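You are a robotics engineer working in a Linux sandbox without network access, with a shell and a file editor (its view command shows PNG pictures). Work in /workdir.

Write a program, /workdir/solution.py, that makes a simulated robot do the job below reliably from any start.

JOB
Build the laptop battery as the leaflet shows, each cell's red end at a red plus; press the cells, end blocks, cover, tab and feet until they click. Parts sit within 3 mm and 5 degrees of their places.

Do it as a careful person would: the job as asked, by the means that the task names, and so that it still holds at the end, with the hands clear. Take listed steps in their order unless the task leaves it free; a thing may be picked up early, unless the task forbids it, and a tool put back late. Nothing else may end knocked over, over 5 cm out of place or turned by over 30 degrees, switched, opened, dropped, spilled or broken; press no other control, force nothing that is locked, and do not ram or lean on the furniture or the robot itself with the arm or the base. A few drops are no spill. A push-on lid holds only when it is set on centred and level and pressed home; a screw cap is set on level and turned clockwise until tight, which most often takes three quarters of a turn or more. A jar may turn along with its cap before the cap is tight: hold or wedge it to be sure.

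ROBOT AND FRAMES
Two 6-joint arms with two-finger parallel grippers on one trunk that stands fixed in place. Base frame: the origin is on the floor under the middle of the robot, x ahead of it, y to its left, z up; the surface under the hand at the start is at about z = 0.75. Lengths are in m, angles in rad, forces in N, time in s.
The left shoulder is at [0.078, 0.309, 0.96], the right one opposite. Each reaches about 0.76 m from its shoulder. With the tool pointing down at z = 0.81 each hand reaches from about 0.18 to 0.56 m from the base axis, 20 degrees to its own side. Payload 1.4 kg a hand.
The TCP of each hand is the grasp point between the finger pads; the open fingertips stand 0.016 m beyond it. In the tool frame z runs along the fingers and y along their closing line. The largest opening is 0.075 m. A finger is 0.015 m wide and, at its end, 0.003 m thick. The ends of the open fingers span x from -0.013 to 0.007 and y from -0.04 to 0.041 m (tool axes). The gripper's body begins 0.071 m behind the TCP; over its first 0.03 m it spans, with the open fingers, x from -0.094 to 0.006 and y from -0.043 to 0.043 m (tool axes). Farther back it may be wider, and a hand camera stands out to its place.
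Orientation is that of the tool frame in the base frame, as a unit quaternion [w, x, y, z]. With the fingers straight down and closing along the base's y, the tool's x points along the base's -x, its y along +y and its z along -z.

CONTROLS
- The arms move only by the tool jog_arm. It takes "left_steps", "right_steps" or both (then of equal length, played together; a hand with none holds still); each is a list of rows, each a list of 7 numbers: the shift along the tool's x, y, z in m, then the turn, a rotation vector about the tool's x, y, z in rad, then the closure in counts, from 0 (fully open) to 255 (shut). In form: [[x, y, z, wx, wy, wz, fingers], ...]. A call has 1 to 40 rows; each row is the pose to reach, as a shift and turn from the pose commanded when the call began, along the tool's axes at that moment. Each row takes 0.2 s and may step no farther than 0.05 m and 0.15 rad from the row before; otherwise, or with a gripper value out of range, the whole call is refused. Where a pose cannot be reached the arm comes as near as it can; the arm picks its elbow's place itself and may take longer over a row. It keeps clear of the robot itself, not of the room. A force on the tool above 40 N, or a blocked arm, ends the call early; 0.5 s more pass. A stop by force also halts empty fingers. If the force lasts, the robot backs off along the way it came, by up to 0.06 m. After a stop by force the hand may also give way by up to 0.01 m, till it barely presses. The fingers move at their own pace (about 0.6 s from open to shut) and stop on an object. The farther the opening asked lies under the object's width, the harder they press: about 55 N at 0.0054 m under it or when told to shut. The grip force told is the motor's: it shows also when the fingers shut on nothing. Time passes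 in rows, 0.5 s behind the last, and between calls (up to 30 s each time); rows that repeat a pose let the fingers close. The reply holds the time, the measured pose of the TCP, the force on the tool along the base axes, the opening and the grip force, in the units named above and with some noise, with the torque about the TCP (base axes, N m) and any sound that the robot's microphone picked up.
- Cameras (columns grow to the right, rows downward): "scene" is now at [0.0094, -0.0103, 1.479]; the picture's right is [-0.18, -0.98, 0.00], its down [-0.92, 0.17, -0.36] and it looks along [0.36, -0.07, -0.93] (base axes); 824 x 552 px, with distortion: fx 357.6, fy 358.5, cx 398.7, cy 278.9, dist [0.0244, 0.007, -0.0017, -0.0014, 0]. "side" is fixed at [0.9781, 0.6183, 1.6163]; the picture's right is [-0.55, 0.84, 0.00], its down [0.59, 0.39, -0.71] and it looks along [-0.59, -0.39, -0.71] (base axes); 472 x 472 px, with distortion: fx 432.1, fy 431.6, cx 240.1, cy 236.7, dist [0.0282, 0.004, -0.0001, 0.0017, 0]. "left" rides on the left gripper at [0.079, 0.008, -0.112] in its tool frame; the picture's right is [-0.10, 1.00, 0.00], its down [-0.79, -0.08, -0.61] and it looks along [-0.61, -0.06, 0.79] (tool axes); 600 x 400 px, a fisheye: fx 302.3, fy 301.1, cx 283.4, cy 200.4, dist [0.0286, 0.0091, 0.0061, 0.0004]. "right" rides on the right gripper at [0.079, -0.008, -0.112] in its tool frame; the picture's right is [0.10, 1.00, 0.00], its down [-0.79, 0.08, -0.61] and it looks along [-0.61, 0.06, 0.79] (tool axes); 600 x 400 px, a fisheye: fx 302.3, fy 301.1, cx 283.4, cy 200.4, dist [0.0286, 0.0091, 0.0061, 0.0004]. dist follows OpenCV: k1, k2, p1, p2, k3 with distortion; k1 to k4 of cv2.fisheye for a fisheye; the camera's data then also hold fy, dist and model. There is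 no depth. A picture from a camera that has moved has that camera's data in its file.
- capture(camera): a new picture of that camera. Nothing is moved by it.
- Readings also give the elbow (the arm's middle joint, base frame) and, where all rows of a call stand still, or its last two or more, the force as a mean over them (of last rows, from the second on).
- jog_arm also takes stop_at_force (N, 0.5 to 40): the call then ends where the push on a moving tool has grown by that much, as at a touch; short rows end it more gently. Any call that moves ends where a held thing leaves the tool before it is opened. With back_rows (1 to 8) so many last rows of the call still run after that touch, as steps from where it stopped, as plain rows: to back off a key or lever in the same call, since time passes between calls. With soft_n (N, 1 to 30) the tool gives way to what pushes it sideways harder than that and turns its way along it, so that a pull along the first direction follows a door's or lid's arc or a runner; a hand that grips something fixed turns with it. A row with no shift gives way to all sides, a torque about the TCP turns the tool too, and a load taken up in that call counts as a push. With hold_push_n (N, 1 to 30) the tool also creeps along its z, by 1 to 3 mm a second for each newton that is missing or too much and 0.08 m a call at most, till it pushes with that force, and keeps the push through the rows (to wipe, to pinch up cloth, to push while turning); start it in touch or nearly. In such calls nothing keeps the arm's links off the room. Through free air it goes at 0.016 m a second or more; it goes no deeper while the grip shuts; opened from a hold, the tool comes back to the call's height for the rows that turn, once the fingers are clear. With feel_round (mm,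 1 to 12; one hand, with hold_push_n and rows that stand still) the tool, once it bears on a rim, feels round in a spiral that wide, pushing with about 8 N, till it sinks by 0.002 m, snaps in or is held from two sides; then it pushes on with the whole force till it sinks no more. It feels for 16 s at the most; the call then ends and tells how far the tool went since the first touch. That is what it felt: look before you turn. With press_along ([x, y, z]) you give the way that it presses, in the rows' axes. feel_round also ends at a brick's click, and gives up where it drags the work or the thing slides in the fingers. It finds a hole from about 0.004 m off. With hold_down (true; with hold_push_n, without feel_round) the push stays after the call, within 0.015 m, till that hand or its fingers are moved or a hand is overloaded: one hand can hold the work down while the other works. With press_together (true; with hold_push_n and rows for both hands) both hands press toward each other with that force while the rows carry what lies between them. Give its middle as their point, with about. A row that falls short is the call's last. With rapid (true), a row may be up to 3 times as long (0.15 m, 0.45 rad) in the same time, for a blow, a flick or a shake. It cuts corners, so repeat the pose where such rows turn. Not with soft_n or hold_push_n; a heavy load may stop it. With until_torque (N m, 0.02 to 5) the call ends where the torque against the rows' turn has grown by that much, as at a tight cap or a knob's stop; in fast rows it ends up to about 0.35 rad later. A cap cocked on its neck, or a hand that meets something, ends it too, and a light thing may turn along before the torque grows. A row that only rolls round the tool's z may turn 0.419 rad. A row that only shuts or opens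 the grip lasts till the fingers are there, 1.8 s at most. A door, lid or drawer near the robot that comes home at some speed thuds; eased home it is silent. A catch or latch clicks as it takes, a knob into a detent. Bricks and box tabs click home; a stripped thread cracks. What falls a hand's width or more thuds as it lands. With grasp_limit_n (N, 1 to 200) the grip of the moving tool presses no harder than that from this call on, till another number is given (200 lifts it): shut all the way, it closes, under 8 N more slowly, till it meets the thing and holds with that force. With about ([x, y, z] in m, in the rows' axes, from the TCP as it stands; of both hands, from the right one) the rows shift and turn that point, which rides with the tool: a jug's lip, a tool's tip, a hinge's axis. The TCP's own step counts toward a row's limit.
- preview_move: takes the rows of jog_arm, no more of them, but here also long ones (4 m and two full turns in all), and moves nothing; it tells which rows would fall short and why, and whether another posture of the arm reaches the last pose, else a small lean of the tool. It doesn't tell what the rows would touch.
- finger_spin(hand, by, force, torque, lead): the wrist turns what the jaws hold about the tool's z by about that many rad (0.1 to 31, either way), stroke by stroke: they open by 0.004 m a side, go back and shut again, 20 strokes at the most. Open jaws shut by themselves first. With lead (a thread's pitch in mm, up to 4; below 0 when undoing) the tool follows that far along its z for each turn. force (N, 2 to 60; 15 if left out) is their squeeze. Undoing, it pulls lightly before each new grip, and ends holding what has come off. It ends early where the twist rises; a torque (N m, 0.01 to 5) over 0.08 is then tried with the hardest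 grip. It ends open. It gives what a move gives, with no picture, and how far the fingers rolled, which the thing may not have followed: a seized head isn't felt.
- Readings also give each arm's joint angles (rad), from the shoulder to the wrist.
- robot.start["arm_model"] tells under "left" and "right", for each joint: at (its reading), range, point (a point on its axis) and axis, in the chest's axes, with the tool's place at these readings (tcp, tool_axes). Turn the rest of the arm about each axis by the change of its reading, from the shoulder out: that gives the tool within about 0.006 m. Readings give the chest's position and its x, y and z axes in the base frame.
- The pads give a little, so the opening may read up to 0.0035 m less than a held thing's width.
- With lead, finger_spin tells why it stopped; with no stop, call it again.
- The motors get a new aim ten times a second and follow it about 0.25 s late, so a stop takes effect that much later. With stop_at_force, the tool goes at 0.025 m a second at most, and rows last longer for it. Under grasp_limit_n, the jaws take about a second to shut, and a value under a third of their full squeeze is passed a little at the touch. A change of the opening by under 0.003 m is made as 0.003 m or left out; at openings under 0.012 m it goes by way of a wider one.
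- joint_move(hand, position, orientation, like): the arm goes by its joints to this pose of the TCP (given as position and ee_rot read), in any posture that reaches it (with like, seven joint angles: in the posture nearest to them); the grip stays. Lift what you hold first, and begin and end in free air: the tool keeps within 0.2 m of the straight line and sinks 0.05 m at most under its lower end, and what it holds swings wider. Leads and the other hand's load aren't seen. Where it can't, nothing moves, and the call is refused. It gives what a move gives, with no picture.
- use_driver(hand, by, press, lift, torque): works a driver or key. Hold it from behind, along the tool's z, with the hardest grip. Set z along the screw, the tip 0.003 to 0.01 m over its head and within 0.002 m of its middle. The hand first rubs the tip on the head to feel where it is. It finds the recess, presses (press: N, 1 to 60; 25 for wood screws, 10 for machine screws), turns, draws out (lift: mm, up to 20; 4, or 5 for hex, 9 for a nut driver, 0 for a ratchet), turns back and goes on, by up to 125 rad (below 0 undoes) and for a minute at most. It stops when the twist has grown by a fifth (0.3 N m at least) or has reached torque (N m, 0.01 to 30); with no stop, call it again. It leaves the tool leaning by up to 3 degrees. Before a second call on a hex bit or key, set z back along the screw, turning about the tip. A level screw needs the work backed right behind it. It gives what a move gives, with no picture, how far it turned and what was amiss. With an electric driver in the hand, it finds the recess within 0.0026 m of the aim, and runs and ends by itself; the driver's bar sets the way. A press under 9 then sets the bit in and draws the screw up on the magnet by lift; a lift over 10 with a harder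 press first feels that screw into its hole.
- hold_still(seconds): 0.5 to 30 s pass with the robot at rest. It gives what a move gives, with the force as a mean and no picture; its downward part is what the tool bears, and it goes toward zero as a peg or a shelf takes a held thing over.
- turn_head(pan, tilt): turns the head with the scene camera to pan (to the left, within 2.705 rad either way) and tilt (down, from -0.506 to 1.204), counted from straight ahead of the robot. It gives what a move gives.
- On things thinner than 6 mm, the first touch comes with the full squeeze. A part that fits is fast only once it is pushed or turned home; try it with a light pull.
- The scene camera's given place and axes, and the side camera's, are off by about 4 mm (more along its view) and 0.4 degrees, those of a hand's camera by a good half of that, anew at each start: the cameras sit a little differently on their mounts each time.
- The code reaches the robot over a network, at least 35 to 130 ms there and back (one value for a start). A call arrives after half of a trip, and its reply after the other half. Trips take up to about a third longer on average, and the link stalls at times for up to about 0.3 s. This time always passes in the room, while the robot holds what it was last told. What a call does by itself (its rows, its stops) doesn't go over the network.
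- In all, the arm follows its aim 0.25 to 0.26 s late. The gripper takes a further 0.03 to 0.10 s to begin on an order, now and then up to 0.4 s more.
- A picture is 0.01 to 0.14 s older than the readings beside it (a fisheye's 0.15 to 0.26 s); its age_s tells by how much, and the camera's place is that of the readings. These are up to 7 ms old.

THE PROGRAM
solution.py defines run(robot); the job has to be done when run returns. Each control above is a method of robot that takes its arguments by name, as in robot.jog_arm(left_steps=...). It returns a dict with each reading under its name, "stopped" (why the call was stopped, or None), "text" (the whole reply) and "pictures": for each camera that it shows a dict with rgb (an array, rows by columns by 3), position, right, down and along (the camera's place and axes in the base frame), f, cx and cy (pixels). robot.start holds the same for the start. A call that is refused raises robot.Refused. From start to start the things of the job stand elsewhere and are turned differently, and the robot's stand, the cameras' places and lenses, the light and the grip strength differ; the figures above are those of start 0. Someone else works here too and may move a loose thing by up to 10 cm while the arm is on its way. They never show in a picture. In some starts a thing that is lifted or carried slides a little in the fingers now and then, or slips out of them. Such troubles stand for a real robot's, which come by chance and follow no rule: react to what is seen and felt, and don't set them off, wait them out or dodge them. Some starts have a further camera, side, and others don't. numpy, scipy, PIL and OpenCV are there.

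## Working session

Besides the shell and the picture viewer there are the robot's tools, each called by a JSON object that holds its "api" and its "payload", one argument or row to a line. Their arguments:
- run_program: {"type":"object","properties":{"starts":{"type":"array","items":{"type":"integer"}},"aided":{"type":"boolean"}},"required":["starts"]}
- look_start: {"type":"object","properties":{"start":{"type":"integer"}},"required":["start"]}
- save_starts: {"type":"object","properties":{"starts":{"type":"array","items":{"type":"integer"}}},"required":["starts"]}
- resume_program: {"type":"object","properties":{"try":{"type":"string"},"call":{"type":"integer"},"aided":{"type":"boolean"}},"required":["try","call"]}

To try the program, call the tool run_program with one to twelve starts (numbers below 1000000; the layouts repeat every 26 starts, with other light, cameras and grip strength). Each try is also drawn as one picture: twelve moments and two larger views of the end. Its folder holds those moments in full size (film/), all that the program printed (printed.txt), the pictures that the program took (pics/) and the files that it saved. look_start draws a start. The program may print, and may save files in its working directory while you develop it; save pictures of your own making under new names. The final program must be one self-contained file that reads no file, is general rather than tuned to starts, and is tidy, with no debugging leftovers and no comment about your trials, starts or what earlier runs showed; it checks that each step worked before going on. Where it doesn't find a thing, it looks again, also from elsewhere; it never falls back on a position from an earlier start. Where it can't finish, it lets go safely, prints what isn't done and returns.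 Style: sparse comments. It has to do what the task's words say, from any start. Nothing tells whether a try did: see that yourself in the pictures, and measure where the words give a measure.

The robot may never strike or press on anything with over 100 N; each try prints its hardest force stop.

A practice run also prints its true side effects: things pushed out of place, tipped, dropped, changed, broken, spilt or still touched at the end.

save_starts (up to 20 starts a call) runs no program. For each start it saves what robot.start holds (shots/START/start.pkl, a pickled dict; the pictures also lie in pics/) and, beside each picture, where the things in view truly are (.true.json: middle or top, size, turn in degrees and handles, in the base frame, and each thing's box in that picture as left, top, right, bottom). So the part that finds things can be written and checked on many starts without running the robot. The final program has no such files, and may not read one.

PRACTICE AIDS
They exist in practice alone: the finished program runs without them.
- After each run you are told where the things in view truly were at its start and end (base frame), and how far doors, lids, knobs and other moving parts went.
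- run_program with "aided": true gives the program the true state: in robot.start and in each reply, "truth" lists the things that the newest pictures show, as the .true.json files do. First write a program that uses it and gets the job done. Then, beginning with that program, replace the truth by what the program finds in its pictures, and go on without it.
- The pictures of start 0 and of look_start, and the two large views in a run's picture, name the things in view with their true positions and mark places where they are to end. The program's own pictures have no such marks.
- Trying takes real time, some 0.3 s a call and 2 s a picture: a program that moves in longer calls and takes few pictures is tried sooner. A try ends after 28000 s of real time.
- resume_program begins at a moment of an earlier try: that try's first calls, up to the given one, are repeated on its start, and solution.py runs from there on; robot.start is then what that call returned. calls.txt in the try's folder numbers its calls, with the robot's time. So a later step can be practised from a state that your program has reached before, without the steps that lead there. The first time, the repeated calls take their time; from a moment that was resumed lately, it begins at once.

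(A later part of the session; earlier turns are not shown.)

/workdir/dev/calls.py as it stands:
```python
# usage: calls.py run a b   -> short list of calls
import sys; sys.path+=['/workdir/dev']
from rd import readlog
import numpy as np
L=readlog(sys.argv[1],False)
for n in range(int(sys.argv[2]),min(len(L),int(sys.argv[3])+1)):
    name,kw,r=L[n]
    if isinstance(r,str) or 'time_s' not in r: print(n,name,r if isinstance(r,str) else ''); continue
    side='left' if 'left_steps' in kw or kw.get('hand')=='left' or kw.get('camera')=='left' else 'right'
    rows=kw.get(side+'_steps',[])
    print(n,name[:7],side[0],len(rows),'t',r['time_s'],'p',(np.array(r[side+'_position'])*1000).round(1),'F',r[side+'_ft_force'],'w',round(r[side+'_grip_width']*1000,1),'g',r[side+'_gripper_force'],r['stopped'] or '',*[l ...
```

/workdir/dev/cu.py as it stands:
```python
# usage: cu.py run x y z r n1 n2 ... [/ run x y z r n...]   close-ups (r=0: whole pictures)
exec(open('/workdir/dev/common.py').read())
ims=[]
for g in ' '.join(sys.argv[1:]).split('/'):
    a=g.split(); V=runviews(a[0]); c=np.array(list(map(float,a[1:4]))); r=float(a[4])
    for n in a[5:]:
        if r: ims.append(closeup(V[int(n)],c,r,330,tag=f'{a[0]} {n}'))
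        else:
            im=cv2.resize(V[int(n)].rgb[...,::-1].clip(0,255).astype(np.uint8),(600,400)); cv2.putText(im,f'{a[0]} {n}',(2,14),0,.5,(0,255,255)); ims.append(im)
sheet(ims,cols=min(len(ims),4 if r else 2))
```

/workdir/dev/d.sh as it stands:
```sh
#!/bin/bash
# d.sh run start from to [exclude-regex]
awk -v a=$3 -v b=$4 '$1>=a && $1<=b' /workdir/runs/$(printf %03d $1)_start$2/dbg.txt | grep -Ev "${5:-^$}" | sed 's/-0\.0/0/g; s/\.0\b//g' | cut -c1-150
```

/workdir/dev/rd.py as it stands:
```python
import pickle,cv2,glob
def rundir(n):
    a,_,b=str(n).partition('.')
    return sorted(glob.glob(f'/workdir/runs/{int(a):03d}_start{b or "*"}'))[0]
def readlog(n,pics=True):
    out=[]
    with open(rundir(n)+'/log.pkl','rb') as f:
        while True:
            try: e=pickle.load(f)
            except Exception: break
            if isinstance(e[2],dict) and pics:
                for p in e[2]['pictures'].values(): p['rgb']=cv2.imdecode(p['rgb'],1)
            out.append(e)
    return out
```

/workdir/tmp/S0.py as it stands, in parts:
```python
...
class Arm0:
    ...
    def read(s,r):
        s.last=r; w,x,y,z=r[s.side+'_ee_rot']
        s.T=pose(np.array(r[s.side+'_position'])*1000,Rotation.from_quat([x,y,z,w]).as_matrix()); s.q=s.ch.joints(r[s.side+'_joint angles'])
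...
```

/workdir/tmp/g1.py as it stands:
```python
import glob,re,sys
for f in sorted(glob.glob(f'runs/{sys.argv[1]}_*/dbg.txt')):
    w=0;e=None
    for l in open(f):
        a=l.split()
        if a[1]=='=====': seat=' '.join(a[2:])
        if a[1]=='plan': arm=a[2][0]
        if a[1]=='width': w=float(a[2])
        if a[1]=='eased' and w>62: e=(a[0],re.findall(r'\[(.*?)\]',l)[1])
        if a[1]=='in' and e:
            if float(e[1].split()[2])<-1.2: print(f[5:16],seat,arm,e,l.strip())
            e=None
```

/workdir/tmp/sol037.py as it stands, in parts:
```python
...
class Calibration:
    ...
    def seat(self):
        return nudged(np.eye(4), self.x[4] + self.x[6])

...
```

View /workdir/tmp/o1.png

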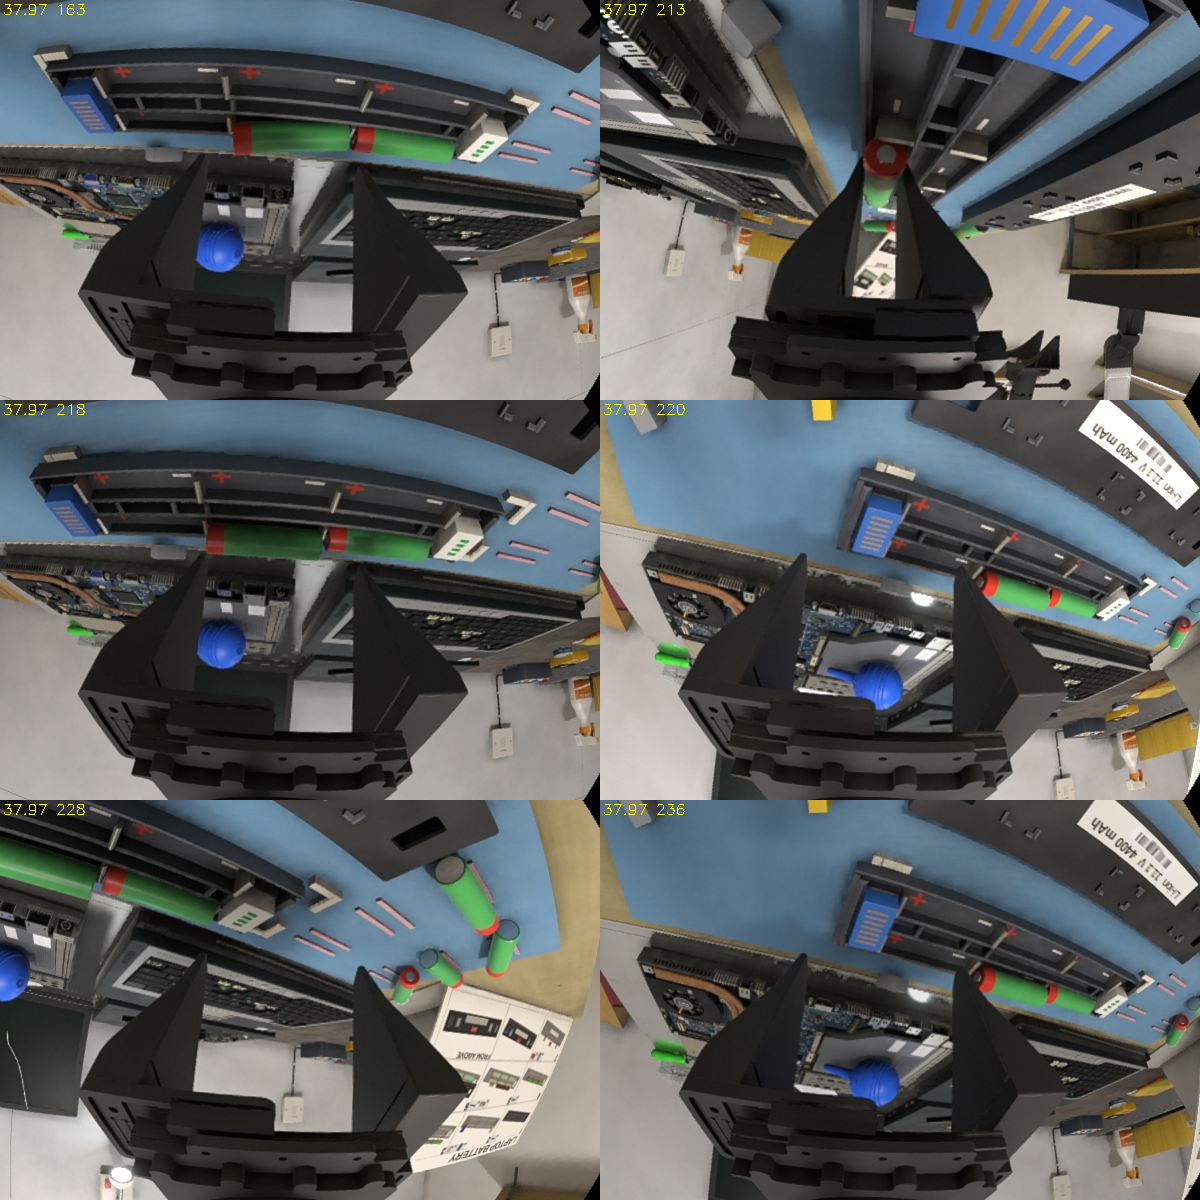

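```bash
cd /workdir && cat > tmp/c1.py <<'EOF'
import re,glob,numpy as np
rows=[]
for f in sorted(glob.glob('runs/0[23]*_start*/dbg.txt')):
    run=int(f[5:8])
    if run<26: continue
    L=open(f).read().splitlines(); seat=''
    for i,l in enumerate(L):
        if '=====' in l: seat=l.split('===== ')[1].strip()
        if ' plan ' in l: plan=l
        if 'eased in' in l and seat.startswith('cell'):
            v=[list(map(float,s.split())) for s in re.findall(r'\[([-\d\. ]+)\]',l)]
            miss=v[1]; click='snap' in l or 'click' in l
            ok=click or (abs(miss[0])<4 and abs(miss[1])<5 and miss[2]<1.7 and abs(miss[4])<3)
            nxt=''
            for m in L[i+1:]:
                if 'eased in' in m: nxt+=' again'; break
                if '=====' in m: nxt+=' DONE'; break
                if 'TROUBLE' in m: nxt+=' '+m.split('TROUBLE')[1]; break
                if 'in seat' in m: nxt+=' '+m.split('in seat')[1]
            lv=re.findall(r'leave \[([^\]]*)\]',plan)[0].split()[3:]
            rows.append((ok,f[5:16],l.split()[0],seat[-1],miss,l.split('TRUE')[-1] if 'TRUE' in l else '',nxt,lv))
print(len(rows),sum(r[0] for r in rows))
for r in rows:
    if not r[0] or 'DONE' not in r[6]: print(*[str(x).replace(',','').replace("'",'') for x in r])
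EOF
python3 tmp/c1.py
```

```text
422 373
True 026_start11 175 3 [0.4 -1.4 -0.9 -0.2 -0.2 -0.1]    the cell 3 is not seated  [164.5 39.0 170.1]
False 026_start11 212 3 [-4.1 -3.0 -2.6 -1.5 0.8 0.2]   again [-172.6 35.8 4.4]
True 026_start11 218 3 [0.2 -2.3 0.6 -0.4 0.2 -0.1]    [-0.4 0.7 6.7 -0.0 -13.9 0.6]   the cell 3 is not seated  [-172.6 35.8 4.4]
True 026_start18 266 4 [-0.0 -0.3 -1.2 -0.1 -0.1 -0.0]    [-0.0 0.3 7.6 -0.0 3.2 0.9]   the cell 4 is not seated  [180.0 -20.0 -0.1]
True 026_start18 332 5 [0.1 -0.7 -0.7 -0.4 -0.4 0.0]    [-0.2 0.0 7.5 -0.0 -2.6 0.4]   the cell 5 is not seated  [173.0 31.8 176.2]
False 026_start18 491 5 [5.7 -1.8 -6.8 -0.1 -0.8 -1.4]   again [172.9 31.8 176.2]
False 026_start18 497 5 [12.5 -3.3 -27.5 -0.3 -0.9 -2.2]   again [172.9 31.8 176.2]
False 026_start18 503 5 [8.1 -14.4 -30.6 -2.5 0.2 -1.6]    the left hand cannot reach  [172.9 31.8 176.2]
True 026_start2/ 116 1 [-0.5 -1.2 1.0 -0.3 0.1 -0.2]    [0.0 0.8 5.9 -0.0 -3.8 0.2]   the cell 1 is not seated  [-180.0 -0.0 179.9]
True 026_start2/ 263 6 [0.4 -0.8 -0.8 -0.2 -0.4 -0.1]    [-1.1 -0.6 9.4 -0.1 1.4 0.6]   the cell 6 is not seated  [174.0 -4.0 -179.6]
True 028_start13 89 1 [-2.1 0.3 -1.6 -0.2 -0.3 0.0]  [-69.6 15.8 18.0] y1 t6   [-0.5 0.8 5.2 0.0 -0.6 0.1]   the cell 1 is not seated  [-180.0 28.0 0.1]
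False 028_start13 126 2 [-2.0 0.2 0.2 -0.5 -3.9 0.1]  [-1.7 16.3 18.0] y0 t13   [-0.4 0.9 4.4 -0.0 -5.9 -0.0]   the cell 2 is not seated  [180.0 4.0 180.0]
True 028_start13 182 3 [-3.8 4.2 -1.9 1.3 0.7 2.4]  [68.9 22.5 23.0] y0 t3  again [-180.0 28.0 0.1]
True 028_start15 113 1 [-0.9 -0.2 -0.0 0.0 -0.5 -0.0]  [-69.0 17.0 19.0] y0 t1   [-0.5 0.8 5.8 -0.0 0.1 0.5]   the cell 1 is not seated  [-180.0 12.0 180.0]
True 028_start15 147 2 [-0.3 -0.0 -0.2 0.0 -0.5 -0.1]  [-0.3 16.5 19.0] y0 t8   [-0.5 0.9 6.1 -0.0 0.3 0.7]   the cell 2 is not seated  [173.9 11.9 178.6]
True 028_start15 205 4 [-0.4 -0.4 -0.5 -0.1 -0.6 -0.1]  [-68.8 -18.0 19.0] y0 t2   [-0.3 0.9 6.3 -0.0 -0.5 0.3]   the cell 4 is not seated  [-180.0 -0.0 -180.0]
False 028_start15 263 6 [-0.6 0.1 0.2 -0.5 -5.8 -1.1]  [68.7 -17.9 19.0] y-1 t8   [-0.3 1.3 6.4 -0.0 -6.9 0.2]   the cell 6 is not seated  [168.0 3.9 179.1]
True 028_start16 92 1 [-1.0 -0.1 0.1 -0.1 -2.7 0.0]  [-69.3 16.8 19.0] y0 t167   [-0.4 1.1 5.7 -0.0 -3.3 0.1]   the cell 1 is not seated  [180.0 12.0 179.9]
True 028_start16 132 1 [2.0 -0.3 1.4 -0.1 -0.5 0.1]  [-71.3 16.4 23.0] y0 t8   [-0.1 1.0 6.3 0.0 7.5 0.9]   the cell 1 is not seated  [-180.0 28.0 -180.0]
False 028_start16 215 3 [-1.0 0.2 -2.4 0.2 -4.8 0.4]  [67.6 17.3 18.0] y1 t8   [-0.3 0.8 4.6 -0.0 -7.0 -0.1]   the cell 3 is not seated  [180.0 -20.0 -0.0]
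True 028_start16 252 3 [-1.7 0.2 -2.0 -0.3 -0.3 0.1]  [68.5 17.5 19.0] y1 t6   [-0.3 1.0 5.5 0.1 -0.6 0.1]   the cell 3 is not seated  [180.0 8.0 0.1]
True 028_start16 290 4 [-0.6 0.0 -0.4 -0.3 -2.4 0.3]  [-70.1 -18.1 19.0] y1 t7   [-0.3 1.2 6.0 -0.0 -3.4 0.2]   the cell 4 is not seated  [-180.0 -4.0 -180.0]
True 028_start16 350 5 [-0.2 -0.1 0.1 -0.2 -0.6 -0.1]  [-0.5 -18.6 19.0] y0 t8   [-0.1 1.1 6.5 -0.0 -1.1 -0.2]   the cell 5 is not seated  [174.0 4.0 179.6]
False 028_start21 131 2 [-0.2 0.1 -1.6 0.0 -5.2 -0.0]  [-0.9 16.0 18.0] y0 t24   [-0.4 0.4 5.5 -0.0 -6.2 -0.1]   the cell 2 is not seated  [167.7 11.7 177.5]
True 028_start21 159 2 [-3.5 -0.4 -2.0 -0.7 1.3 0.1]  [-1.0 17.0 18.0] y0 t20  again [-172.9 31.8 3.7]
False 028_start21 166 2 [3.2 0.9 2.9 0.3 -0.1 -0.5]  [7.0 18.4 23.0] y0 t21  again [-172.9 31.8 3.7]
True 028_start21 173 2 [-3.3 -0.9 -0.8 0.1 0.9 0.3]  [0.1 16.1 19.0] y0 t20  again [-172.9 31.8 3.7]
True 028_start21 180 2 [-3.2 -0.4 -1.8 -0.5 1.3 0.0]  [-0.9 16.0 18.0] y0 t20   the cell 2 does not go in  [-172.9 31.8 3.7]
True 028_start21 257 3 [-1.1 0.1 -2.5 -0.4 -1.0 0.2]  [68.1 16.6 17.0] y1 t8   [-0.3 0.8 4.3 0.0 -0.9 0.4]   the cell 3 is not seated  [-173.4 23.9 2.7]
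False 028_start21 295 4 [-1.6 -0.1 0.6 -0.2 -4.5 -0.5]  [-69.2 -18.6 19.0] y0 t15   [-0.3 1.1 6.2 -0.0 -5.3 0.6]   the cell 4 is not seated  [165.9 31.2 172.6]
True 028_start21 323 4 [-3.8 -0.3 -2.5 -0.2 0.2 0.3]  [-69.2 -18.6 18.0] y1 t15  again [-172.9 31.8 3.7]
False 028_start21 330 4 [5.6 0.4 1.9 0.1 -0.5 -0.4]  [-62.2 -19.2 23.0] y0 t15  again [-172.9 31.8 3.7]
True 028_start21 337 4 [-3.3 -1.4 -1.0 0.2 0.4 0.1]  [-68.2 -19.5 20.0] y1 t15  again [-172.9 31.8 3.7]
True 028_start21 344 4 [-3.5 -0.3 -2.0 -0.2 0.7 0.3]  [-69.2 -18.6 19.0] y1 t15   the cell 4 does not go in  [-172.9 31.8 3.7]
True 028_start22 125 2 [-1.8 0.2 0.1 -1.0 1.4 -0.1]  [-0.9 16.6 19.0] y0 t15   [-0.3 1.3 6.1 0.0 1.2 0.1]   the cell 2 is not seated  [180.0 40.0 -0.1]
False 028_start22 244 5 [-0.3 -1.3 0.0 -0.4 -3.0 -0.6]  [-0.3 -18.8 20.0] y0 t36   [-0.2 0.6 6.5 0.0 -0.6 -0.6]  DONE [164.5 39.0 170.0]
True 028_start30 201 1 [-0.8 -0.2 -0.3 0.0 0.0 0.3]  [-69.2 17.4 19.0] y0 t8   [-0.3 1.0 6.2 0.0 0.4 0.6]   the cell 1 is not seated  [173.8 15.9 178.3]
True 028_start30 287 4 [-0.4 -0.2 -0.2 0.0 -0.1 0.1]  [-69.6 -17.5 19.0] y0 t2   [-0.3 0.8 6.4 0.0 -0.3 0.2]   the cell 4 is not seated  [173.9 7.9 179.2]
True 028_start44 144 2 [-0.1 -0.3 0.2 0.1 -1.3 -0.4]  [-0.0 17.3 19.0] y0 t155   [-0.3 0.8 6.9 0.1 -1.5 0.0]   the cell 2 is not seated  [171.7 43.7 174.1]
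False 028_start45 192 2 [0.5 0.1 -2.4 -1.5 3.8 -0.9]  [-21.1 -2.0 20.0] y8 t5   [-0.4 0.9 3.5 0.0 3.4 -0.6]  DONE [-172.2 39.7 6.4]
False 028_start45 329 3 [-7.0 -3.1 6.6 0.4 -10.9 -1.4]  [57.2 9.2 22.0] y5 t18   the right arm stopped short: stopped in row 3 (right hand): the held thing left the tool; the commanded pose is now the measured one  [167.3 19.6 177.5]
False 028_start45 419 3 [-17.3 -15.8 2.3 -0.3 0.5 4.5]  [50.2 18.6 19.0] y13 t18   the right arm stopped short: stopped in row 6 (right hand): the held thing left the tool; the commanded pose is now the measured one  [-172.6 35.8 6.1]
True 028_start5/ 150 3 [0.2 -0.1 -0.4 0.0 -0.6 -0.1]  [68.0 17.0 19.0] y0 t7   [-0.4 1.4 5.2 -0.0 -0.0 -0.1]   the cell 3 is not seated  [172.6 35.8 175.6]
True 028_start5/ 215 5 [0.2 0.0 -0.3 -0.1 -0.5 -0.1]  [-1.0 -18.0 19.0] y0 t3   [-0.2 1.0 6.2 -0.1 -0.1 0.1]   the cell 5 is not seated  [173.9 11.9 178.7]
True 028_start9/ 221 2 [-3.0 -4.3 -1.2 -1.4 0.2 0.2]  [0.0 13.0 18.0] y0 t5  again [-172.6 35.8 4.3]
True 028_start9/ 229 2 [-1.5 -0.7 1.6 -0.1 0.7 0.1]  [2.0 16.0 21.0] y0 t4   [-0.3 1.1 6.2 -0.0 0.5 0.3]   the cell 2 is not seated  [-172.6 35.8 4.3]
True 028_start9/ 324 3 [-0.6 0.0 -1.8 -0.1 -2.4 -0.0]  [69.0 17.0 17.0] y-1 t15   [-0.5 0.8 5.0 -0.0 -2.3 0.1]   the cell 3 is not seated  [173.8 15.9 178.3]
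True 028_start9/ 393 5 [0.2 0.1 -0.3 -0.1 -2.2 -0.3]  [0.0 -17.0 19.0] y0 t7   [-0.2 0.9 6.1 -0.0 -2.2 -0.6]   the cell 5 is not seated  [166.5 27.3 173.7]
False 028_start9/ 436 5 [-0.3 2.7 4.5 0.4 -1.6 0.0]  [0.0 -17.0 22.0] y-4 t120  again [-180.0 40.0 -90.0]
False 028_start9/ 444 5 [-0.7 2.6 4.6 0.7 0.3 -0.0]  [0.0 -17.0 24.0] y-3 t128  again [-180.0 40.0 -90.0]
False 028_start9/ 452 5 [-0.9 3.3 4.4 0.7 0.2 0.1]  [-1.0 -16.0 24.0] y-3 t130  again [-180.0 40.0 -90.0]
False 028_start9/ 460 5 [-2.2 4.7 3.2 0.8 -0.0 0.4]  [-2.0 -16.0 23.0] y-1 t133   the cell 5 does not go in  [-180.0 40.0 -90.0]
False 028_start9/ 490 5 [-0.3 -0.4 5.4 -0.5 -0.1 0.0]  [-1.0 -18.0 25.0] y0 t172  again [171.7 43.7 174.2]
False 028_start9/ 497 5 [1.7 0.6 5.0 -0.8 -1.3 -0.3]  [1.0 -17.0 25.0] y0 t172  again [171.7 43.7 174.2]
False 028_start9/ 504 5 [1.7 0.7 5.1 -0.9 -1.4 -0.3]  [2.0 -17.0 25.0] y0 t172  again [171.7 43.7 174.2]
False 028_start9/ 511 5 [0.8 0.4 5.1 -0.4 -0.4 0.1]  [0.0 -17.0 24.0] y0 t171   the cell 5 does not go in  [171.7 43.7 174.2]
False 028_start9/ 545 5 [0.0 -0.8 5.7 -0.4 -0.4 -0.2]  [1.0 -17.0 25.0] y0 t174  again [171.7 43.7 174.2]
False 028_start9/ 552 5 [2.1 -0.2 5.2 -0.9 -1.0 -0.5]  [3.0 -17.0 25.0] y-1 t173  again [171.7 43.7 174.2]
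False 028_start9/ 558 5 [1.8 0.1 5.0 -1.0 -1.1 -0.6]  [3.0 -16.0 25.0] y-1 t173  again [171.7 43.7 174.2]
False 028_start9/ 565 5 [-0.3 -0.3 5.4 -0.2 -0.0 -0.1]  [1.0 -16.0 25.0] y0 t174   the cell 5 does not go in  [171.7 43.7 174.2]
True 028_start9/ 598 5 [1.2 0.2 0.4 0.0 1.6 0.1]  [0.0 -32.0 26.0] y-1 t166   [-0.1 1.5 6.9 0.0 1.3 -0.0]   the cell 5 is not seated  [171.7 43.7 174.3]
False 028_start9/ 705 5 [-1.9 5.3 -0.1 -1.1 0.3 0.0]  [-2.0 -18.0 23.0] y-1 t45  again [-180.0 46.0 -90.0]
False 028_start9/ 712 5 [-0.6 5.2 0.2 0.9 0.7 0.3]  [0.0 -18.0 24.0] y-1 t45  again [-180.0 46.0 -90.0]
False 028_start9/ 719 5 [-0.3 6.1 0.4 0.6 0.7 0.4]  [-1.0 -17.0 24.0] y-1 t46  again [-180.0 46.0 -90.0]
False 028_start9/ 726 5 [-4.8 2.1 0.9 0.1 0.2 0.4]  [-6.0 -17.0 23.0] y-1 t45   the cell 5 does not go in  [-180.0 46.0 -90.0]
False 029_start71 465 6 [-6.1 2.2 2.6 0.3 1.0 0.2]  [69.5 -12.6 22.0] y0 t91  again [180.0 44.0 -0.0]
False 034_start76 234 6 [0.4 -0.1 -1.4 -0.2 -4.8 0.2]  [68.4 -17.2 18.0] y0 t12  again [-180.0 12.0 180.0]
False 034_start81 172 4 [-2.3 -0.0 1.8 -0.5 1.1 0.0]  [-69.5 -17.1 19.0] y1 t3  again [-180.0 4.0 -180.0]
False 034_start90 257 5 [-1.7 -0.0 1.8 -0.2 0.9 -0.0]  [-0.1 -17.6 19.0] y0 t10  again [-180.0 12.0 180.0]
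False 034_start90 265 5 [-1.5 0.1 0.2 0.5 3.1 0.1]  [1.0 -16.8 18.0] y0 t11  again [-180.0 12.0 180.0]
False 034_start90 298 6 [-5.5 0.0 1.2 -0.4 -3.1 0.1]  [68.8 -18.6 19.0] y0 t3  again [-180.0 24.0 -179.9]
False 034_start90 306 6 [-4.2 0.6 0.9 -0.2 2.7 0.6]  [69.9 -17.8 18.0] y0 t5  again [-180.0 24.0 -179.9]
False 034_start90 314 6 [-4.1 0.2 0.8 -0.6 -0.1 0.7]  [69.9 -17.8 18.0] y1 t6  again [-180.0 24.0 -179.9]
False 034_start90 322 6 [-4.1 0.3 1.4 -0.3 -3.1 0.5]  [68.9 -17.6 19.0] y0 t9   the cell 6 does not go in  [-180.0 24.0 -179.9]
False 034_start93 210 5 [0.7 -0.1 -0.7 -0.8 -3.2 0.3]  [-0.1 -18.4 19.0] y0 t3  again [-180.0 12.0 180.0]
False 034_start93 217 5 [0.7 -0.3 -1.2 0.3 4.4 -0.0]  [0.8 -18.6 18.0] y0 t5  again [-180.0 12.0 180.0]
False 035_start61 194 4 [-1.3 -0.1 -0.4 -0.4 -3.2 0.2]  [-69.0 -17.0 19.0] y0 t168  again [-180.0 44.0 -179.9]
True 035_start67 210 3 [0.1 1.4 -0.2 -0.2 -0.4 0.4]  [68.6 17.0 19.0] y0 t28   the cell 3 is not seated  [180.0 34.0 -90.0]
False 035_start67 285 6 [-2.7 -0.2 1.4 -0.5 -4.4 -0.0]  [68.0 -16.7 18.0] y0 t9  again [173.8 15.9 178.3]
True 035_start67 292 6 [-3.2 -0.2 0.4 0.5 2.0 -0.0]  [69.9 -17.1 18.0] y0 t8   [0.3 1.4 5.8 0.0 5.9 0.5]   the cell 6 is not seated  [173.8 15.9 178.3]
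True 035_start74 196 4 [-0.9 0.8 0.6 0.0 -0.3 0.2]  [-69.4 -17.6 19.0] y-1 t5   the cell 4 is not seated  [180.0 38.0 -90.0]
True 037_start58 199 4 [-0.5 -0.3 1.0 -0.3 0.5 0.4]  [-73.1 -15.5 22.0] y0 t10   [-0.0 1.8 6.9 0.1 6.4 0.4]   the cell 4 is not seated  [-180.0 32.0 180.0]
True 037_start58 250 4 [-0.9 -1.0 -1.3 -0.2 0.5 0.1]  [-70.7 -21.8 19.0] y14 t25   [-0.0 1.8 5.5 -0.0 10.6 0.2]   the cell 4 is not seated  [-180.0 44.0 -90.0]
True 037_start59 227 6 [0.5 -0.3 -0.7 -0.1 -2.3 -0.1]  [68.3 -17.0 19.0] y0 t3   [-0.1 0.7 6.4 0.0 -4.1 -1.0]   the cell 6 is not seated  [-180.0 28.0 -179.9]
False 037_start65 206 5 [-1.9 0.5 1.8 0.1 0.9 0.1]  [0.0 -15.3 22.0] y1 t11  again [180.0 32.0 0.1]
True 037_start73 296 4 [0.1 0.7 -1.5 -0.3 -0.2 -0.0]  [-70.2 -18.6 18.0] y0 t4   the cell 4 is not seated  [180.0 42.0 -90.0]
True 037_start73 324 4 [-0.5 1.2 -0.8 -0.1 -0.4 0.2]  [-70.2 -18.6 19.0] y0 t4   the cell 4 is not seated  [180.0 44.0 -89.9]
True 037_start89 276 6 [0.3 0.8 -0.7 -0.2 -0.6 0.2]  [67.6 -17.8 19.0] y-1 t3   the cell 6 is not seated  [180.0 44.0 -90.0]
False 037_start97 150 2 [-5.0 -0.4 2.6 0.1 -2.7 0.1]  [-0.1 18.3 19.0] y-1 t12  again [-172.6 35.8 4.3]
True 037_start97 158 2 [-3.5 -0.4 -0.3 -0.8 1.9 0.2]  [-1.1 18.2 17.0] y0 t10   [-0.7 0.1 4.4 -0.0 -7.5 0.1]   the cell 2 is not seated  [-172.6 35.8 4.3]
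False 037_start97 189 2 [-2.4 5.4 3.2 1.5 -0.8 0.6]  [1.5 22.5 22.0] y1 t2  again [-171.7 43.7 5.9]
False 037_start97 197 2 [-2.6 0.0 -1.3 -0.9 4.1 0.1]  [-0.9 16.2 19.0] y0 t4  again [-171.7 43.7 5.9]
False 037_start97 205 2 [-2.7 1.4 -2.7 -0.5 4.7 0.7]  [-1.0 17.2 18.0] y1 t4  again [-171.7 43.7 5.9]
True 037_start97 213 2 [-1.2 2.0 0.5 1.2 2.4 -0.3]  [14.8 19.9 22.0] y-1 t3   the shell is out of its brackets  [-171.7 43.7 5.9]
```

```bash
cd /workdir && python3 tmp/g1.py 37 | cut -c1-200 | tail -30; dev/d.sh 37 89 268 300 'look|hold|shell'; python3 dev/calls.py 37.89 274 282
```

```text
268 width 63.80 65.00 10.00 
275 read [0.8 -0.1 -0.8 -0.1 -0.5 -0.1] 
276 eased in [1 1] [0.3 0.8 -0.7 -0.2 -0.6 0.2] [] [68.4 -16.6 18.3 11.8 -0.6 0.1] TRUE [67.6 -17.8 19] y-1 t3
276 tips 21.99 
281 refine cell 0.36/125 False [68.4 -16.2 18.6 0 -0.9 -0.9] TRUE [68.6 -17.8 19] y-1 t3
281 refine cell 0.35/127 False [68.3 -16.3 18.6 0 -0.8 -1.1] TRUE [68.6 -17.8 19] y-1 t3
281 TROUBLE the cell 6 is not seated 
285 refine cell 0.32/142 False [68.2 -17.1 18.6 0 -1.9 0.5] TRUE [68.6 -17.8 19] y-1 t3
285 refine cell 0.31/142 False [68.2 -16.8 18.6 0 -1.4 1.1] TRUE [68.6 -17.8 19] y-1 t3
287 measure cell 0.86 True [67.1 -19.4 20.6 -8.6 2.4 4.3] TRUE [68.6 -17.8 19] y-1 t3
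287 refine cell 0.40/185 True [65.9 -20.1 21.6 -9 0.9 1.2] TRUE [68.6 -17.8 19] y-1 t3
289 measure cell 0.85 True [67.3 -19.3 20.4 11.1 2.5 3.5] TRUE [68.6 -17.8 19] y-1 t3
289 refine cell 0.41/177 True [67.6 -18.8 20.5 11.5 1.7 2.7] TRUE [68.6 -17.8 19] y-1 t3
289 plan right 0.91 True take [68.4 -24.9 38.9 178 27.5 -88.2] leave [68.1 -22.1 38 180 22 -90.2] 
295 refine cell 0.42/174 True [67.5 -19.5 20.4 11.5 1.5 3.2] TRUE [68.6 -17.8 19] y-1 t3
296 landed [-0.7 0 0.9 0.2 -0.2 0.2] 
297 width 0.00 65.00 10.00 
299 TROUBLE the grasp of the cell failed 
274 jog_arm l 6 t 497.2 p [520.7 -80.7 826. ] F [7.8, -8.1, -3.0] w 63.8 g 36.4 
275 jog_arm l 20 t 501.8 p [521.5 -84.8 813.2] F [-5.2, 7.5, 2.2] w 63.8 g 36.9 
276 capture 
277 jog_arm l 1 t 503.1 p [522.  -84.2 814. ] F [0.2, 0.6, 0.2] w 63.8 g 36.1 
278 jog_arm l 2 t 504.2 p [521.8 -84.3 814. ] F [0.5, 0.6, 0.1] w 69.9 g 0.1 
279 jog_arm l 4 t 505.6 p [521.5 -86.  841.9] F [0.0, 0.2, -3.1] w 69.9 g 0.1 
280 jog_arm l 7 t 507.6 p [508.7 -84.3 831.6] F [-7.3, 6.8, 0.0] w 74.8 g 0.1 
281 capture 
282 jog_arm l 4 t 510.2 p [509.6 -81.4 829.2] F [8.5, -8.9, 0.3] w 74.8 g 0.1 
```

```bash
cd /workdir && dev/d.sh 37 73 296 345 'look|hold|shell'; dev/d.sh 35 74 196 205 'look|hold|shell';  dev/d.sh 35 67 210 220 'look|hold|shell'; python3 dev/cu.py 37.89 69 -17 19 45 281 285 295 / 37.73 -69 -17 19 45 301 329 / 35.74 -69 -17 19 45 201 / 35.67 69 17 19 45 215; sed -n 1,172p src/50_vision.py
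```

```text
296 eased in [1 1] [0.1 0.7 -1.5 -0.3 -0.2 0] [] [-69.1 -16.2 17.4 5.7 -0.2 0] TRUE [-70.2 -18.6 18] y0 t4
296 tips 18.79 
301 refine cell 0.36/145 False [-69.4 -15.5 17.1 0 -0.4 0.5] TRUE [-70.3 -17.6 18] y0 t4
301 refine cell 0.37/142 False [-69.4 -15.2 17.1 -0.1 -0.2 0.6] TRUE [-70.3 -17.6 18] y0 t4
301 TROUBLE the cell 4 is not seated 
305 refine cell 0.29/158 False [-69.5 -15.9 17.4 0 0.3 0.2] TRUE [-70.3 -17.6 18] y0 t4
305 refine cell 0.36/122 False [-69.5 -15.6 17.4 -0.1 0.3 0.4] TRUE [-70.3 -17.6 18] y0 t4
307 measure cell 0.85 True [-69.9 -19.7 19.5 16.2 4.3 3.1] TRUE [-70.3 -17.6 18] y0 t4
307 refine cell 0.36/178 True [-71 -19.6 20 16.1 1.8 1.6] TRUE [-70.3 -17.6 18] y0 t4
309 measure cell 0.85 True [-68 -17.2 17.9 25.9 4.2 3.6] TRUE [-70.3 -17.6 18] y0 t4
309 refine cell 0.39/162 True [-68.8 -17.2 17.9 26 1.8 0.4] TRUE [-70.3 -17.6 18] y0 t4
309 plan left 0.95 True take [-68.2 -28.2 34.2 177 51.9 -91.9] leave [-69.3 -25.8 36.7 180 44 -89.9] 
312 refine cell 0.46/133 True [-69.5 -15.9 17.8 26 2 0.4] TRUE [-70.3 -17.6 18] y0 t4
313 landed [1 -1.9 -1.9 -0.1 0.1 0] 
315 landed [0.5 0.3 -1.1 -0.1 0 -0.1] 
316 width 64.20 65.00 10.00 
323 read [-0.4 0.7 -0.3 -0.1 -0.2 0] 
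324 eased in [1 1] [-0.5 1.2 -0.8 -0.1 -0.4 0.2] [] [-69.9 -16.1 18.2 11.9 -0.4 0.4] TRUE [-70.2 -18.6 19] y0 t4
324 tips 20.04 
329 refine cell 0.33/142 False [-69.7 -16.2 17.9 0 -1.9 -0.2] TRUE [-70.2 -18.6 19] y0 t4
329 refine cell 0.33/140 False [-69.7 -16 17.8 0 -1.9 -0.3] TRUE [-70.2 -18.6 19] y0 t4
329 TROUBLE the cell 4 is not seated 
339 refine cell 0.46/166 True [-70 -16.4 18 0 -2.7 -0.8] TRUE [-70.2 -18.6 19] y0 t4
339 in seat [-0.4 1.4 6.1 0 -2.7 -0.8] 
341 touch [1.2 0.1 -1.1 0 -0.1 0.1] [-59.6 -26.6 42.5 -180 24 -90] 
342 press 14 [0.1 0.4 -5.6 -0.3 -0.1 -0.1] ['heard: snap'] 
343 ===== cell 5 
345 measure cell 0.74 True [-197.2 40.9 9 0 0 -161.8] TRUE [-195.3 36.9 9] y-158 t11
345 refine cell 0.47/182 True [-194.7 39.9 8.6 0.1 1 -159.1] TRUE [-195.3 36.9 9] y-158 t11
345 plan left 7.06 False take [-191.5 31 19.3 -178.8 37.9 -68.3] leave [-233.4 -115 20.6 180 32 180] 
196 eased in [1 1] [-0.9 0.8 0.6 0 -0.3 0.2] [] [-69.6 -16.3 19.6 6 -0.3 0.1] TRUE [-69.4 -17.6 19] y-1 t5
201 refine cell 0.37/127 False [-69.9 -16 19 0 0.2 0.4] TRUE [-69.4 -17.6 19] y-1 t5
201 refine cell 0.36/122 False [-69.9 -15.8 18.7 0 -0.1 0.7] TRUE [-69.4 -17.6 19] y-1 t5
201 TROUBLE the cell 4 is not seated 
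205 refine cell 0.37/119 False [-69.8 -15.7 18.9 0 0.1 0.3] TRUE [-69.4 -17.6 19] y-1 t5
205 refine cell 0.41/133 True [-69.7 -15.3 18.6 0 -0.4 -0.2] TRUE [-69.4 -17.6 19] y-1 t5
205 in seat [-0.1 1.9 6.5 0 -0.4 -0.2] 
210 eased in [1 1] [0.1 1.4 -0.2 -0.2 -0.4 0.4] [] [68.4 18.6 18.8 5.8 -0.3 0.4] TRUE [68.6 17 19] y0 t28
215 refine cell 0.29/170 False [68.2 16.6 17.4 0 -3 1.3] TRUE [68.6 17 19] y0 t28
215 refine cell 0.29/167 False [68.2 16.7 17.3 0 -2.7 1.8] TRUE [68.6 17 19] y0 t28
215 TROUBLE the cell 3 is not seated 
219 refine cell 0.36/168 True [68.1 17.8 18.4 0 -0.1 0.1] TRUE [68.6 17 19] y0 t28
219 in seat [-0.3 0.8 6.4 0 -0.2 0.2] 
# ---------------------------------------------------------------- vision

TONE_AXES = np.array([[1 / 3, 1 / 3, 1 / 3], [1.3, 0, -1.3], [-0.75, 1.5, -0.75]], np.float32)


def tone(rgb):
    """Log brightness, warmth and greenness: their differences do not depend on the light."""
    return np.log(rgb + 10) @ TONE_AXES.T


def told_pose(picture):
    axes = np.column_stack([picture["right"], picture["down"], picture["along"]])
    return pose(np.array(picture["position"]) * 1000, Rotation.from_matrix(axes).as_matrix())


class View:
    """A picture, its lens and the camera's pose T."""

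    def __init__(self, picture, T):
        self.rgb, self.T = np.asarray(picture["rgb"], np.float32), T
        self.focal = np.array([picture["f"], picture.get("fy", picture["f"])])
        self.centre = np.array([picture["cx"], picture["cy"]])
        self.lens = np.array(picture.get("dist", np.zeros(5)))
        self.fisheye = picture.get("model") == "fisheye"
        self.hidden = np.zeros(self.rgb.shape[:2], np.uint8)

    @property
    def eye(self):
        return self.T[:3, 3]

    def project(self, points):
        x, y, z = np.moveaxis((points - self.eye) @ self.T[:3, :3], -1, 0)
        k = self.lens
        if self.fisheye:
            r = np.maximum(np.hypot(x, y), 1e-9)
            angle = np.arctan2(r, z)
            scale = angle * np.polyval([*k[::-1], 1], angle ** 2) / r
            return np.stack([x * scale, y * scale], -1) * self.focal + self.centre
        x, y = np.clip([x, y] / np.maximum(z, 1e-6), -3, 3)
        r2 = x * x + y * y
        scale = np.polyval([k[4], k[1], k[0], 1], r2) + 2 * (k[2] * y + k[3] * x)
        return np.stack([x * scale + k[3] * r2, y * scale + k[2] * r2], -1) * self.focal + self.centre

    def hide(self, solids, margin):
        """Marks the pixels that the solids cover."""
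        self.hidden[:] = 0
        for solid in solids:
            ends = solid.corners[solid.edges[:, :2]]
            pixels = self.project(np.linspace(ends[:, 0], ends[:, 1], 5).reshape(-1, 3))
            cv2.fillConvexPoly(self.hidden, cv2.convexHull(np.clip(pixels, -3000, 3000).round().astype(np.int32)), 1)
        self.hidden = cv2.dilate(self.hidden, np.ones((2 * margin + 1,) * 2, np.uint8))

    def sample(self, pixels):
        """Colours at a 2-d array of pixels, and which of them are in clear view."""
        pixels = pixels.astype(np.float32)
        rgb = cv2.remap(self.rgb, pixels, None, cv2.INTER_LINEAR, borderMode=cv2.BORDER_REPLICATE)
        return rgb, cv2.remap(self.hidden, pixels, None, cv2.INTER_NEAREST, borderValue=1) == 0


class Outline:
    """Points on the visible edges of some solids, and the picture's profile across each."""

    def __init__(self, view, solids, others, pivot, cov, spacing):
        ends = np.concatenate([solid.edges_from(view.eye) for solid in solids])
        along = ends[:, 1] - ends[:, 0]
        nearest = np.clip(np.sum((view.eye - ends[:, 0]) * along, 1) / norm(along) ** 2, 0, 1)
        distance = norm(ends[:, 0] + nearest[:, None] * along - view.eye)
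        count = np.round(norm(along) * view.focal[0] / distance / spacing + 0.2).astype(int)
        edge = np.repeat(np.arange(len(ends)), count)
        share = (np.arange(len(edge)) - (np.cumsum(count) - count)[edge] + 0.5) / count[edge]
        points, along = ends[edge, 0] + share[:, None] * along[edge], unit(along[edge])
        pixels = view.project(points)
        tangent = unit(view.project(points + 0.1 * along) - pixels)
        cells = np.c_[pixels // (0.8 * spacing), np.abs(tangent[:, 0]) > 0.7]
        keep = np.unique(cells, axis=0, return_index=True)[1]
        keep = keep[np.all((pixels[keep] > 3) & (pixels[keep] < np.array(view.hidden.shape[::-1]) - 4), 1)]
        keep = keep[view.hidden[pixels[keep, 1].astype(int), pixels[keep, 0].astype(int)] == 0]

        sight = points[keep] - view.eye
        across = unit(np.cross(sight, along[keep]))
        aside = across * norm(sight)[:, None] * 1.2 / view.focal[0]
        depth, colour, _ = cast(solids + others, view.eye, unit(np.vstack([sight, sight - aside, sight + aside])))
        depth, colour = depth.reshape(3, -1), tone(colour).reshape(3, -1, 3)
        step = colour[2] - colour[1]
        good = (depth[0] > norm(sight) - 0.7) & (depth.min(0) > norm(sight) - 12) & ~(norm(step) < 0.25)
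        keep, across, self.step = keep[good], across[good], step[good]
        self.points, self.pixels, tangent = points[keep], pixels[keep], tangent[keep]
        self.count = len(keep)
        if not self.count:
            return
        normal = tangent[:, ::-1] * (-1, 1)
        gain = np.sum((view.project(self.points + 0.1 * across) - self.pixels) * normal, 1) / 0.1
        self.normal = normal * np.sign(gain)[:, None]
        self.jacobian = np.abs(gain)[:, None] * np.c_[across, np.cross(self.points - pivot, across)]
        sigma = np.sqrt(np.sum(self.jacobian @ cov * self.jacobian, 1))
        self.range = int(np.clip(3 * np.median(sigma), 3, 70)) + 4
        self.read_profiles(view, tangent)

    def read_profiles(self, view, tangent):
        self.offsets = np.arange(-self.range, self.range + 1)
        lines = self.pixels[:, None] + self.offsets[:, None] * self.normal[:, None]
        samples = [view.sample(lines + shift * tangent[:, None]) for shift in (-1, 0, 1)]
        rgb = np.mean([s[0] for s in samples], 0)
        clear = ndimage.minimum_filter1d(samples[1][1], 5, axis=1)
        change = ndimage.correlate1d(tone(rgb), [-0.5, -0.5, 0, 0.5, 0.5], axis=1)
        size = norm(change) + 1e-6
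        known = np.isfinite(self.step[:, :1])
        agree = np.where(known, np.maximum(np.sum(change * unit(self.step)[:, None], 2), 0) / size, 0.8)
        scale = np.where(known, 0.06 + 0.3 * norm(self.step)[:, None], 0.4)
        self.response = np.tanh(size * agree / scale) * agree ** 2 * clear
        self.slope = norm(ndimage.correlate1d(rgb, [-0.25, -0.75, 0, 0.75, 0.25], axis=1))

    def search(self, mean, cov):
        """The step, within the prior, that lays the most edge points on fitting edges."""
        rng, root = np.random.default_rng(0), np.linalg.cholesky(cov)
        rows = rng.permutation(self.count)[:350]
        centre, shape = np.zeros(6), np.eye(6) * 1.2
        for _ in range(7):
            trials = centre + rng.standard_normal((700, 6)) @ shape.T
            shifts = (mean + trials @ root.T) @ self.jacobian[rows].T
            width = max(np.median(shifts.std(0)) / 3, 0.7)
            wide = ndimage.maximum_filter1d(self.response[rows], 2 * int(width / 1.5) + 1, axis=1)
            wide = np.pad(ndimage.gaussian_filter1d(wide, width, axis=1), ((0, 0), (1, 1)))
            columns = np.clip(np.round(shifts).astype(int) + self.range + 1, 0, 2 * self.range + 2)
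            score = wide[np.arange(len(rows)), columns].mean(1) - 0.002 * np.sum(trials ** 2, 1)
            best = trials[np.argsort(-score)[:35]]
            centre, shape = best[:12].mean(0), np.linalg.cholesky(1.2 * np.cov(best.T) + 1e-6 * np.eye(6))
        return mean + root @ centre

    def nearest_edges(self, expected, slack):
        """For each profile the place and strength of the best edge near the expected place."""
        before, here, after = self.slope[:, :-2], self.slope[:, 1:-1], self.slope[:, 2:]
        places = self.offsets[1:-1] + np.clip(0.5 * (after - before) / (2 * here - before - after + 1e-6), -0.5, 0.5)
        strength = self.response[:, 1:-1] * ((here > before) & (here >= after))
        pick = np.arange(self.count), np.argmax(strength / (1 + ((places - expected[:, None]) / slack) ** 2), 1)
        return places[pick], strength[pick]

    def refine(self, mean, cov, slack):
        """Robust least squares: the step, its covariance and the share of the edges found."""
        step, prior = np.zeros(6), np.linalg.inv(cov)
        for width in np.geomspace(slack, 0.9, 5):
            places, strength = self.nearest_edges(self.jacobian @ step, 1.5 * width)
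            self.weight = strength / (1 + ((places - self.jacobian @ step) / width) ** 2) ** 2
            weighted = self.jacobian.T * self.weight / (0.5 + self.weight.sum() / 100)
            information = prior + weighted @ self.jacobian
            step = np.linalg.solve(information, prior @ mean + weighted @ places)
        found = strength * np.exp(-0.5 * (places - self.jacobian @ step) ** 2)
        return step, np.linalg.inv(information), found.mean()


class Fit:
    """A pose, its covariance, and how well and at how many points the picture bears it out."""

    def __init__(self, T, cov, score=0.0, count=0):
        self.T, self.cov, self.score, self.count = T, cov, score, count


def align(view, model, prior, cov, others=(), spacing=3.0, search=True):
    """Moves the model from its prior pose until its edges lie on those of the picture."""
    fit = Fit(prior, cov)
    for slack in ((None, 4.0, 1.5) if search else (3.0, 1.5)):
        outline = Outline(view, moved(model, fit.T), list(others), fit.T[:3, 3], cov * (slack is None), spacing)
        if outline.count < 8:
            return Fit(prior, cov)
        if slack is None:
            fit = Fit(nudged(fit.T, outline.search(np.zeros(6), cov)), cov)
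        else:
            step, after, score = outline.refine(offset(prior, fit.T), cov, slack)
            fit = Fit(nudged(fit.T, step), after, score, outline.count)
    return fit
```

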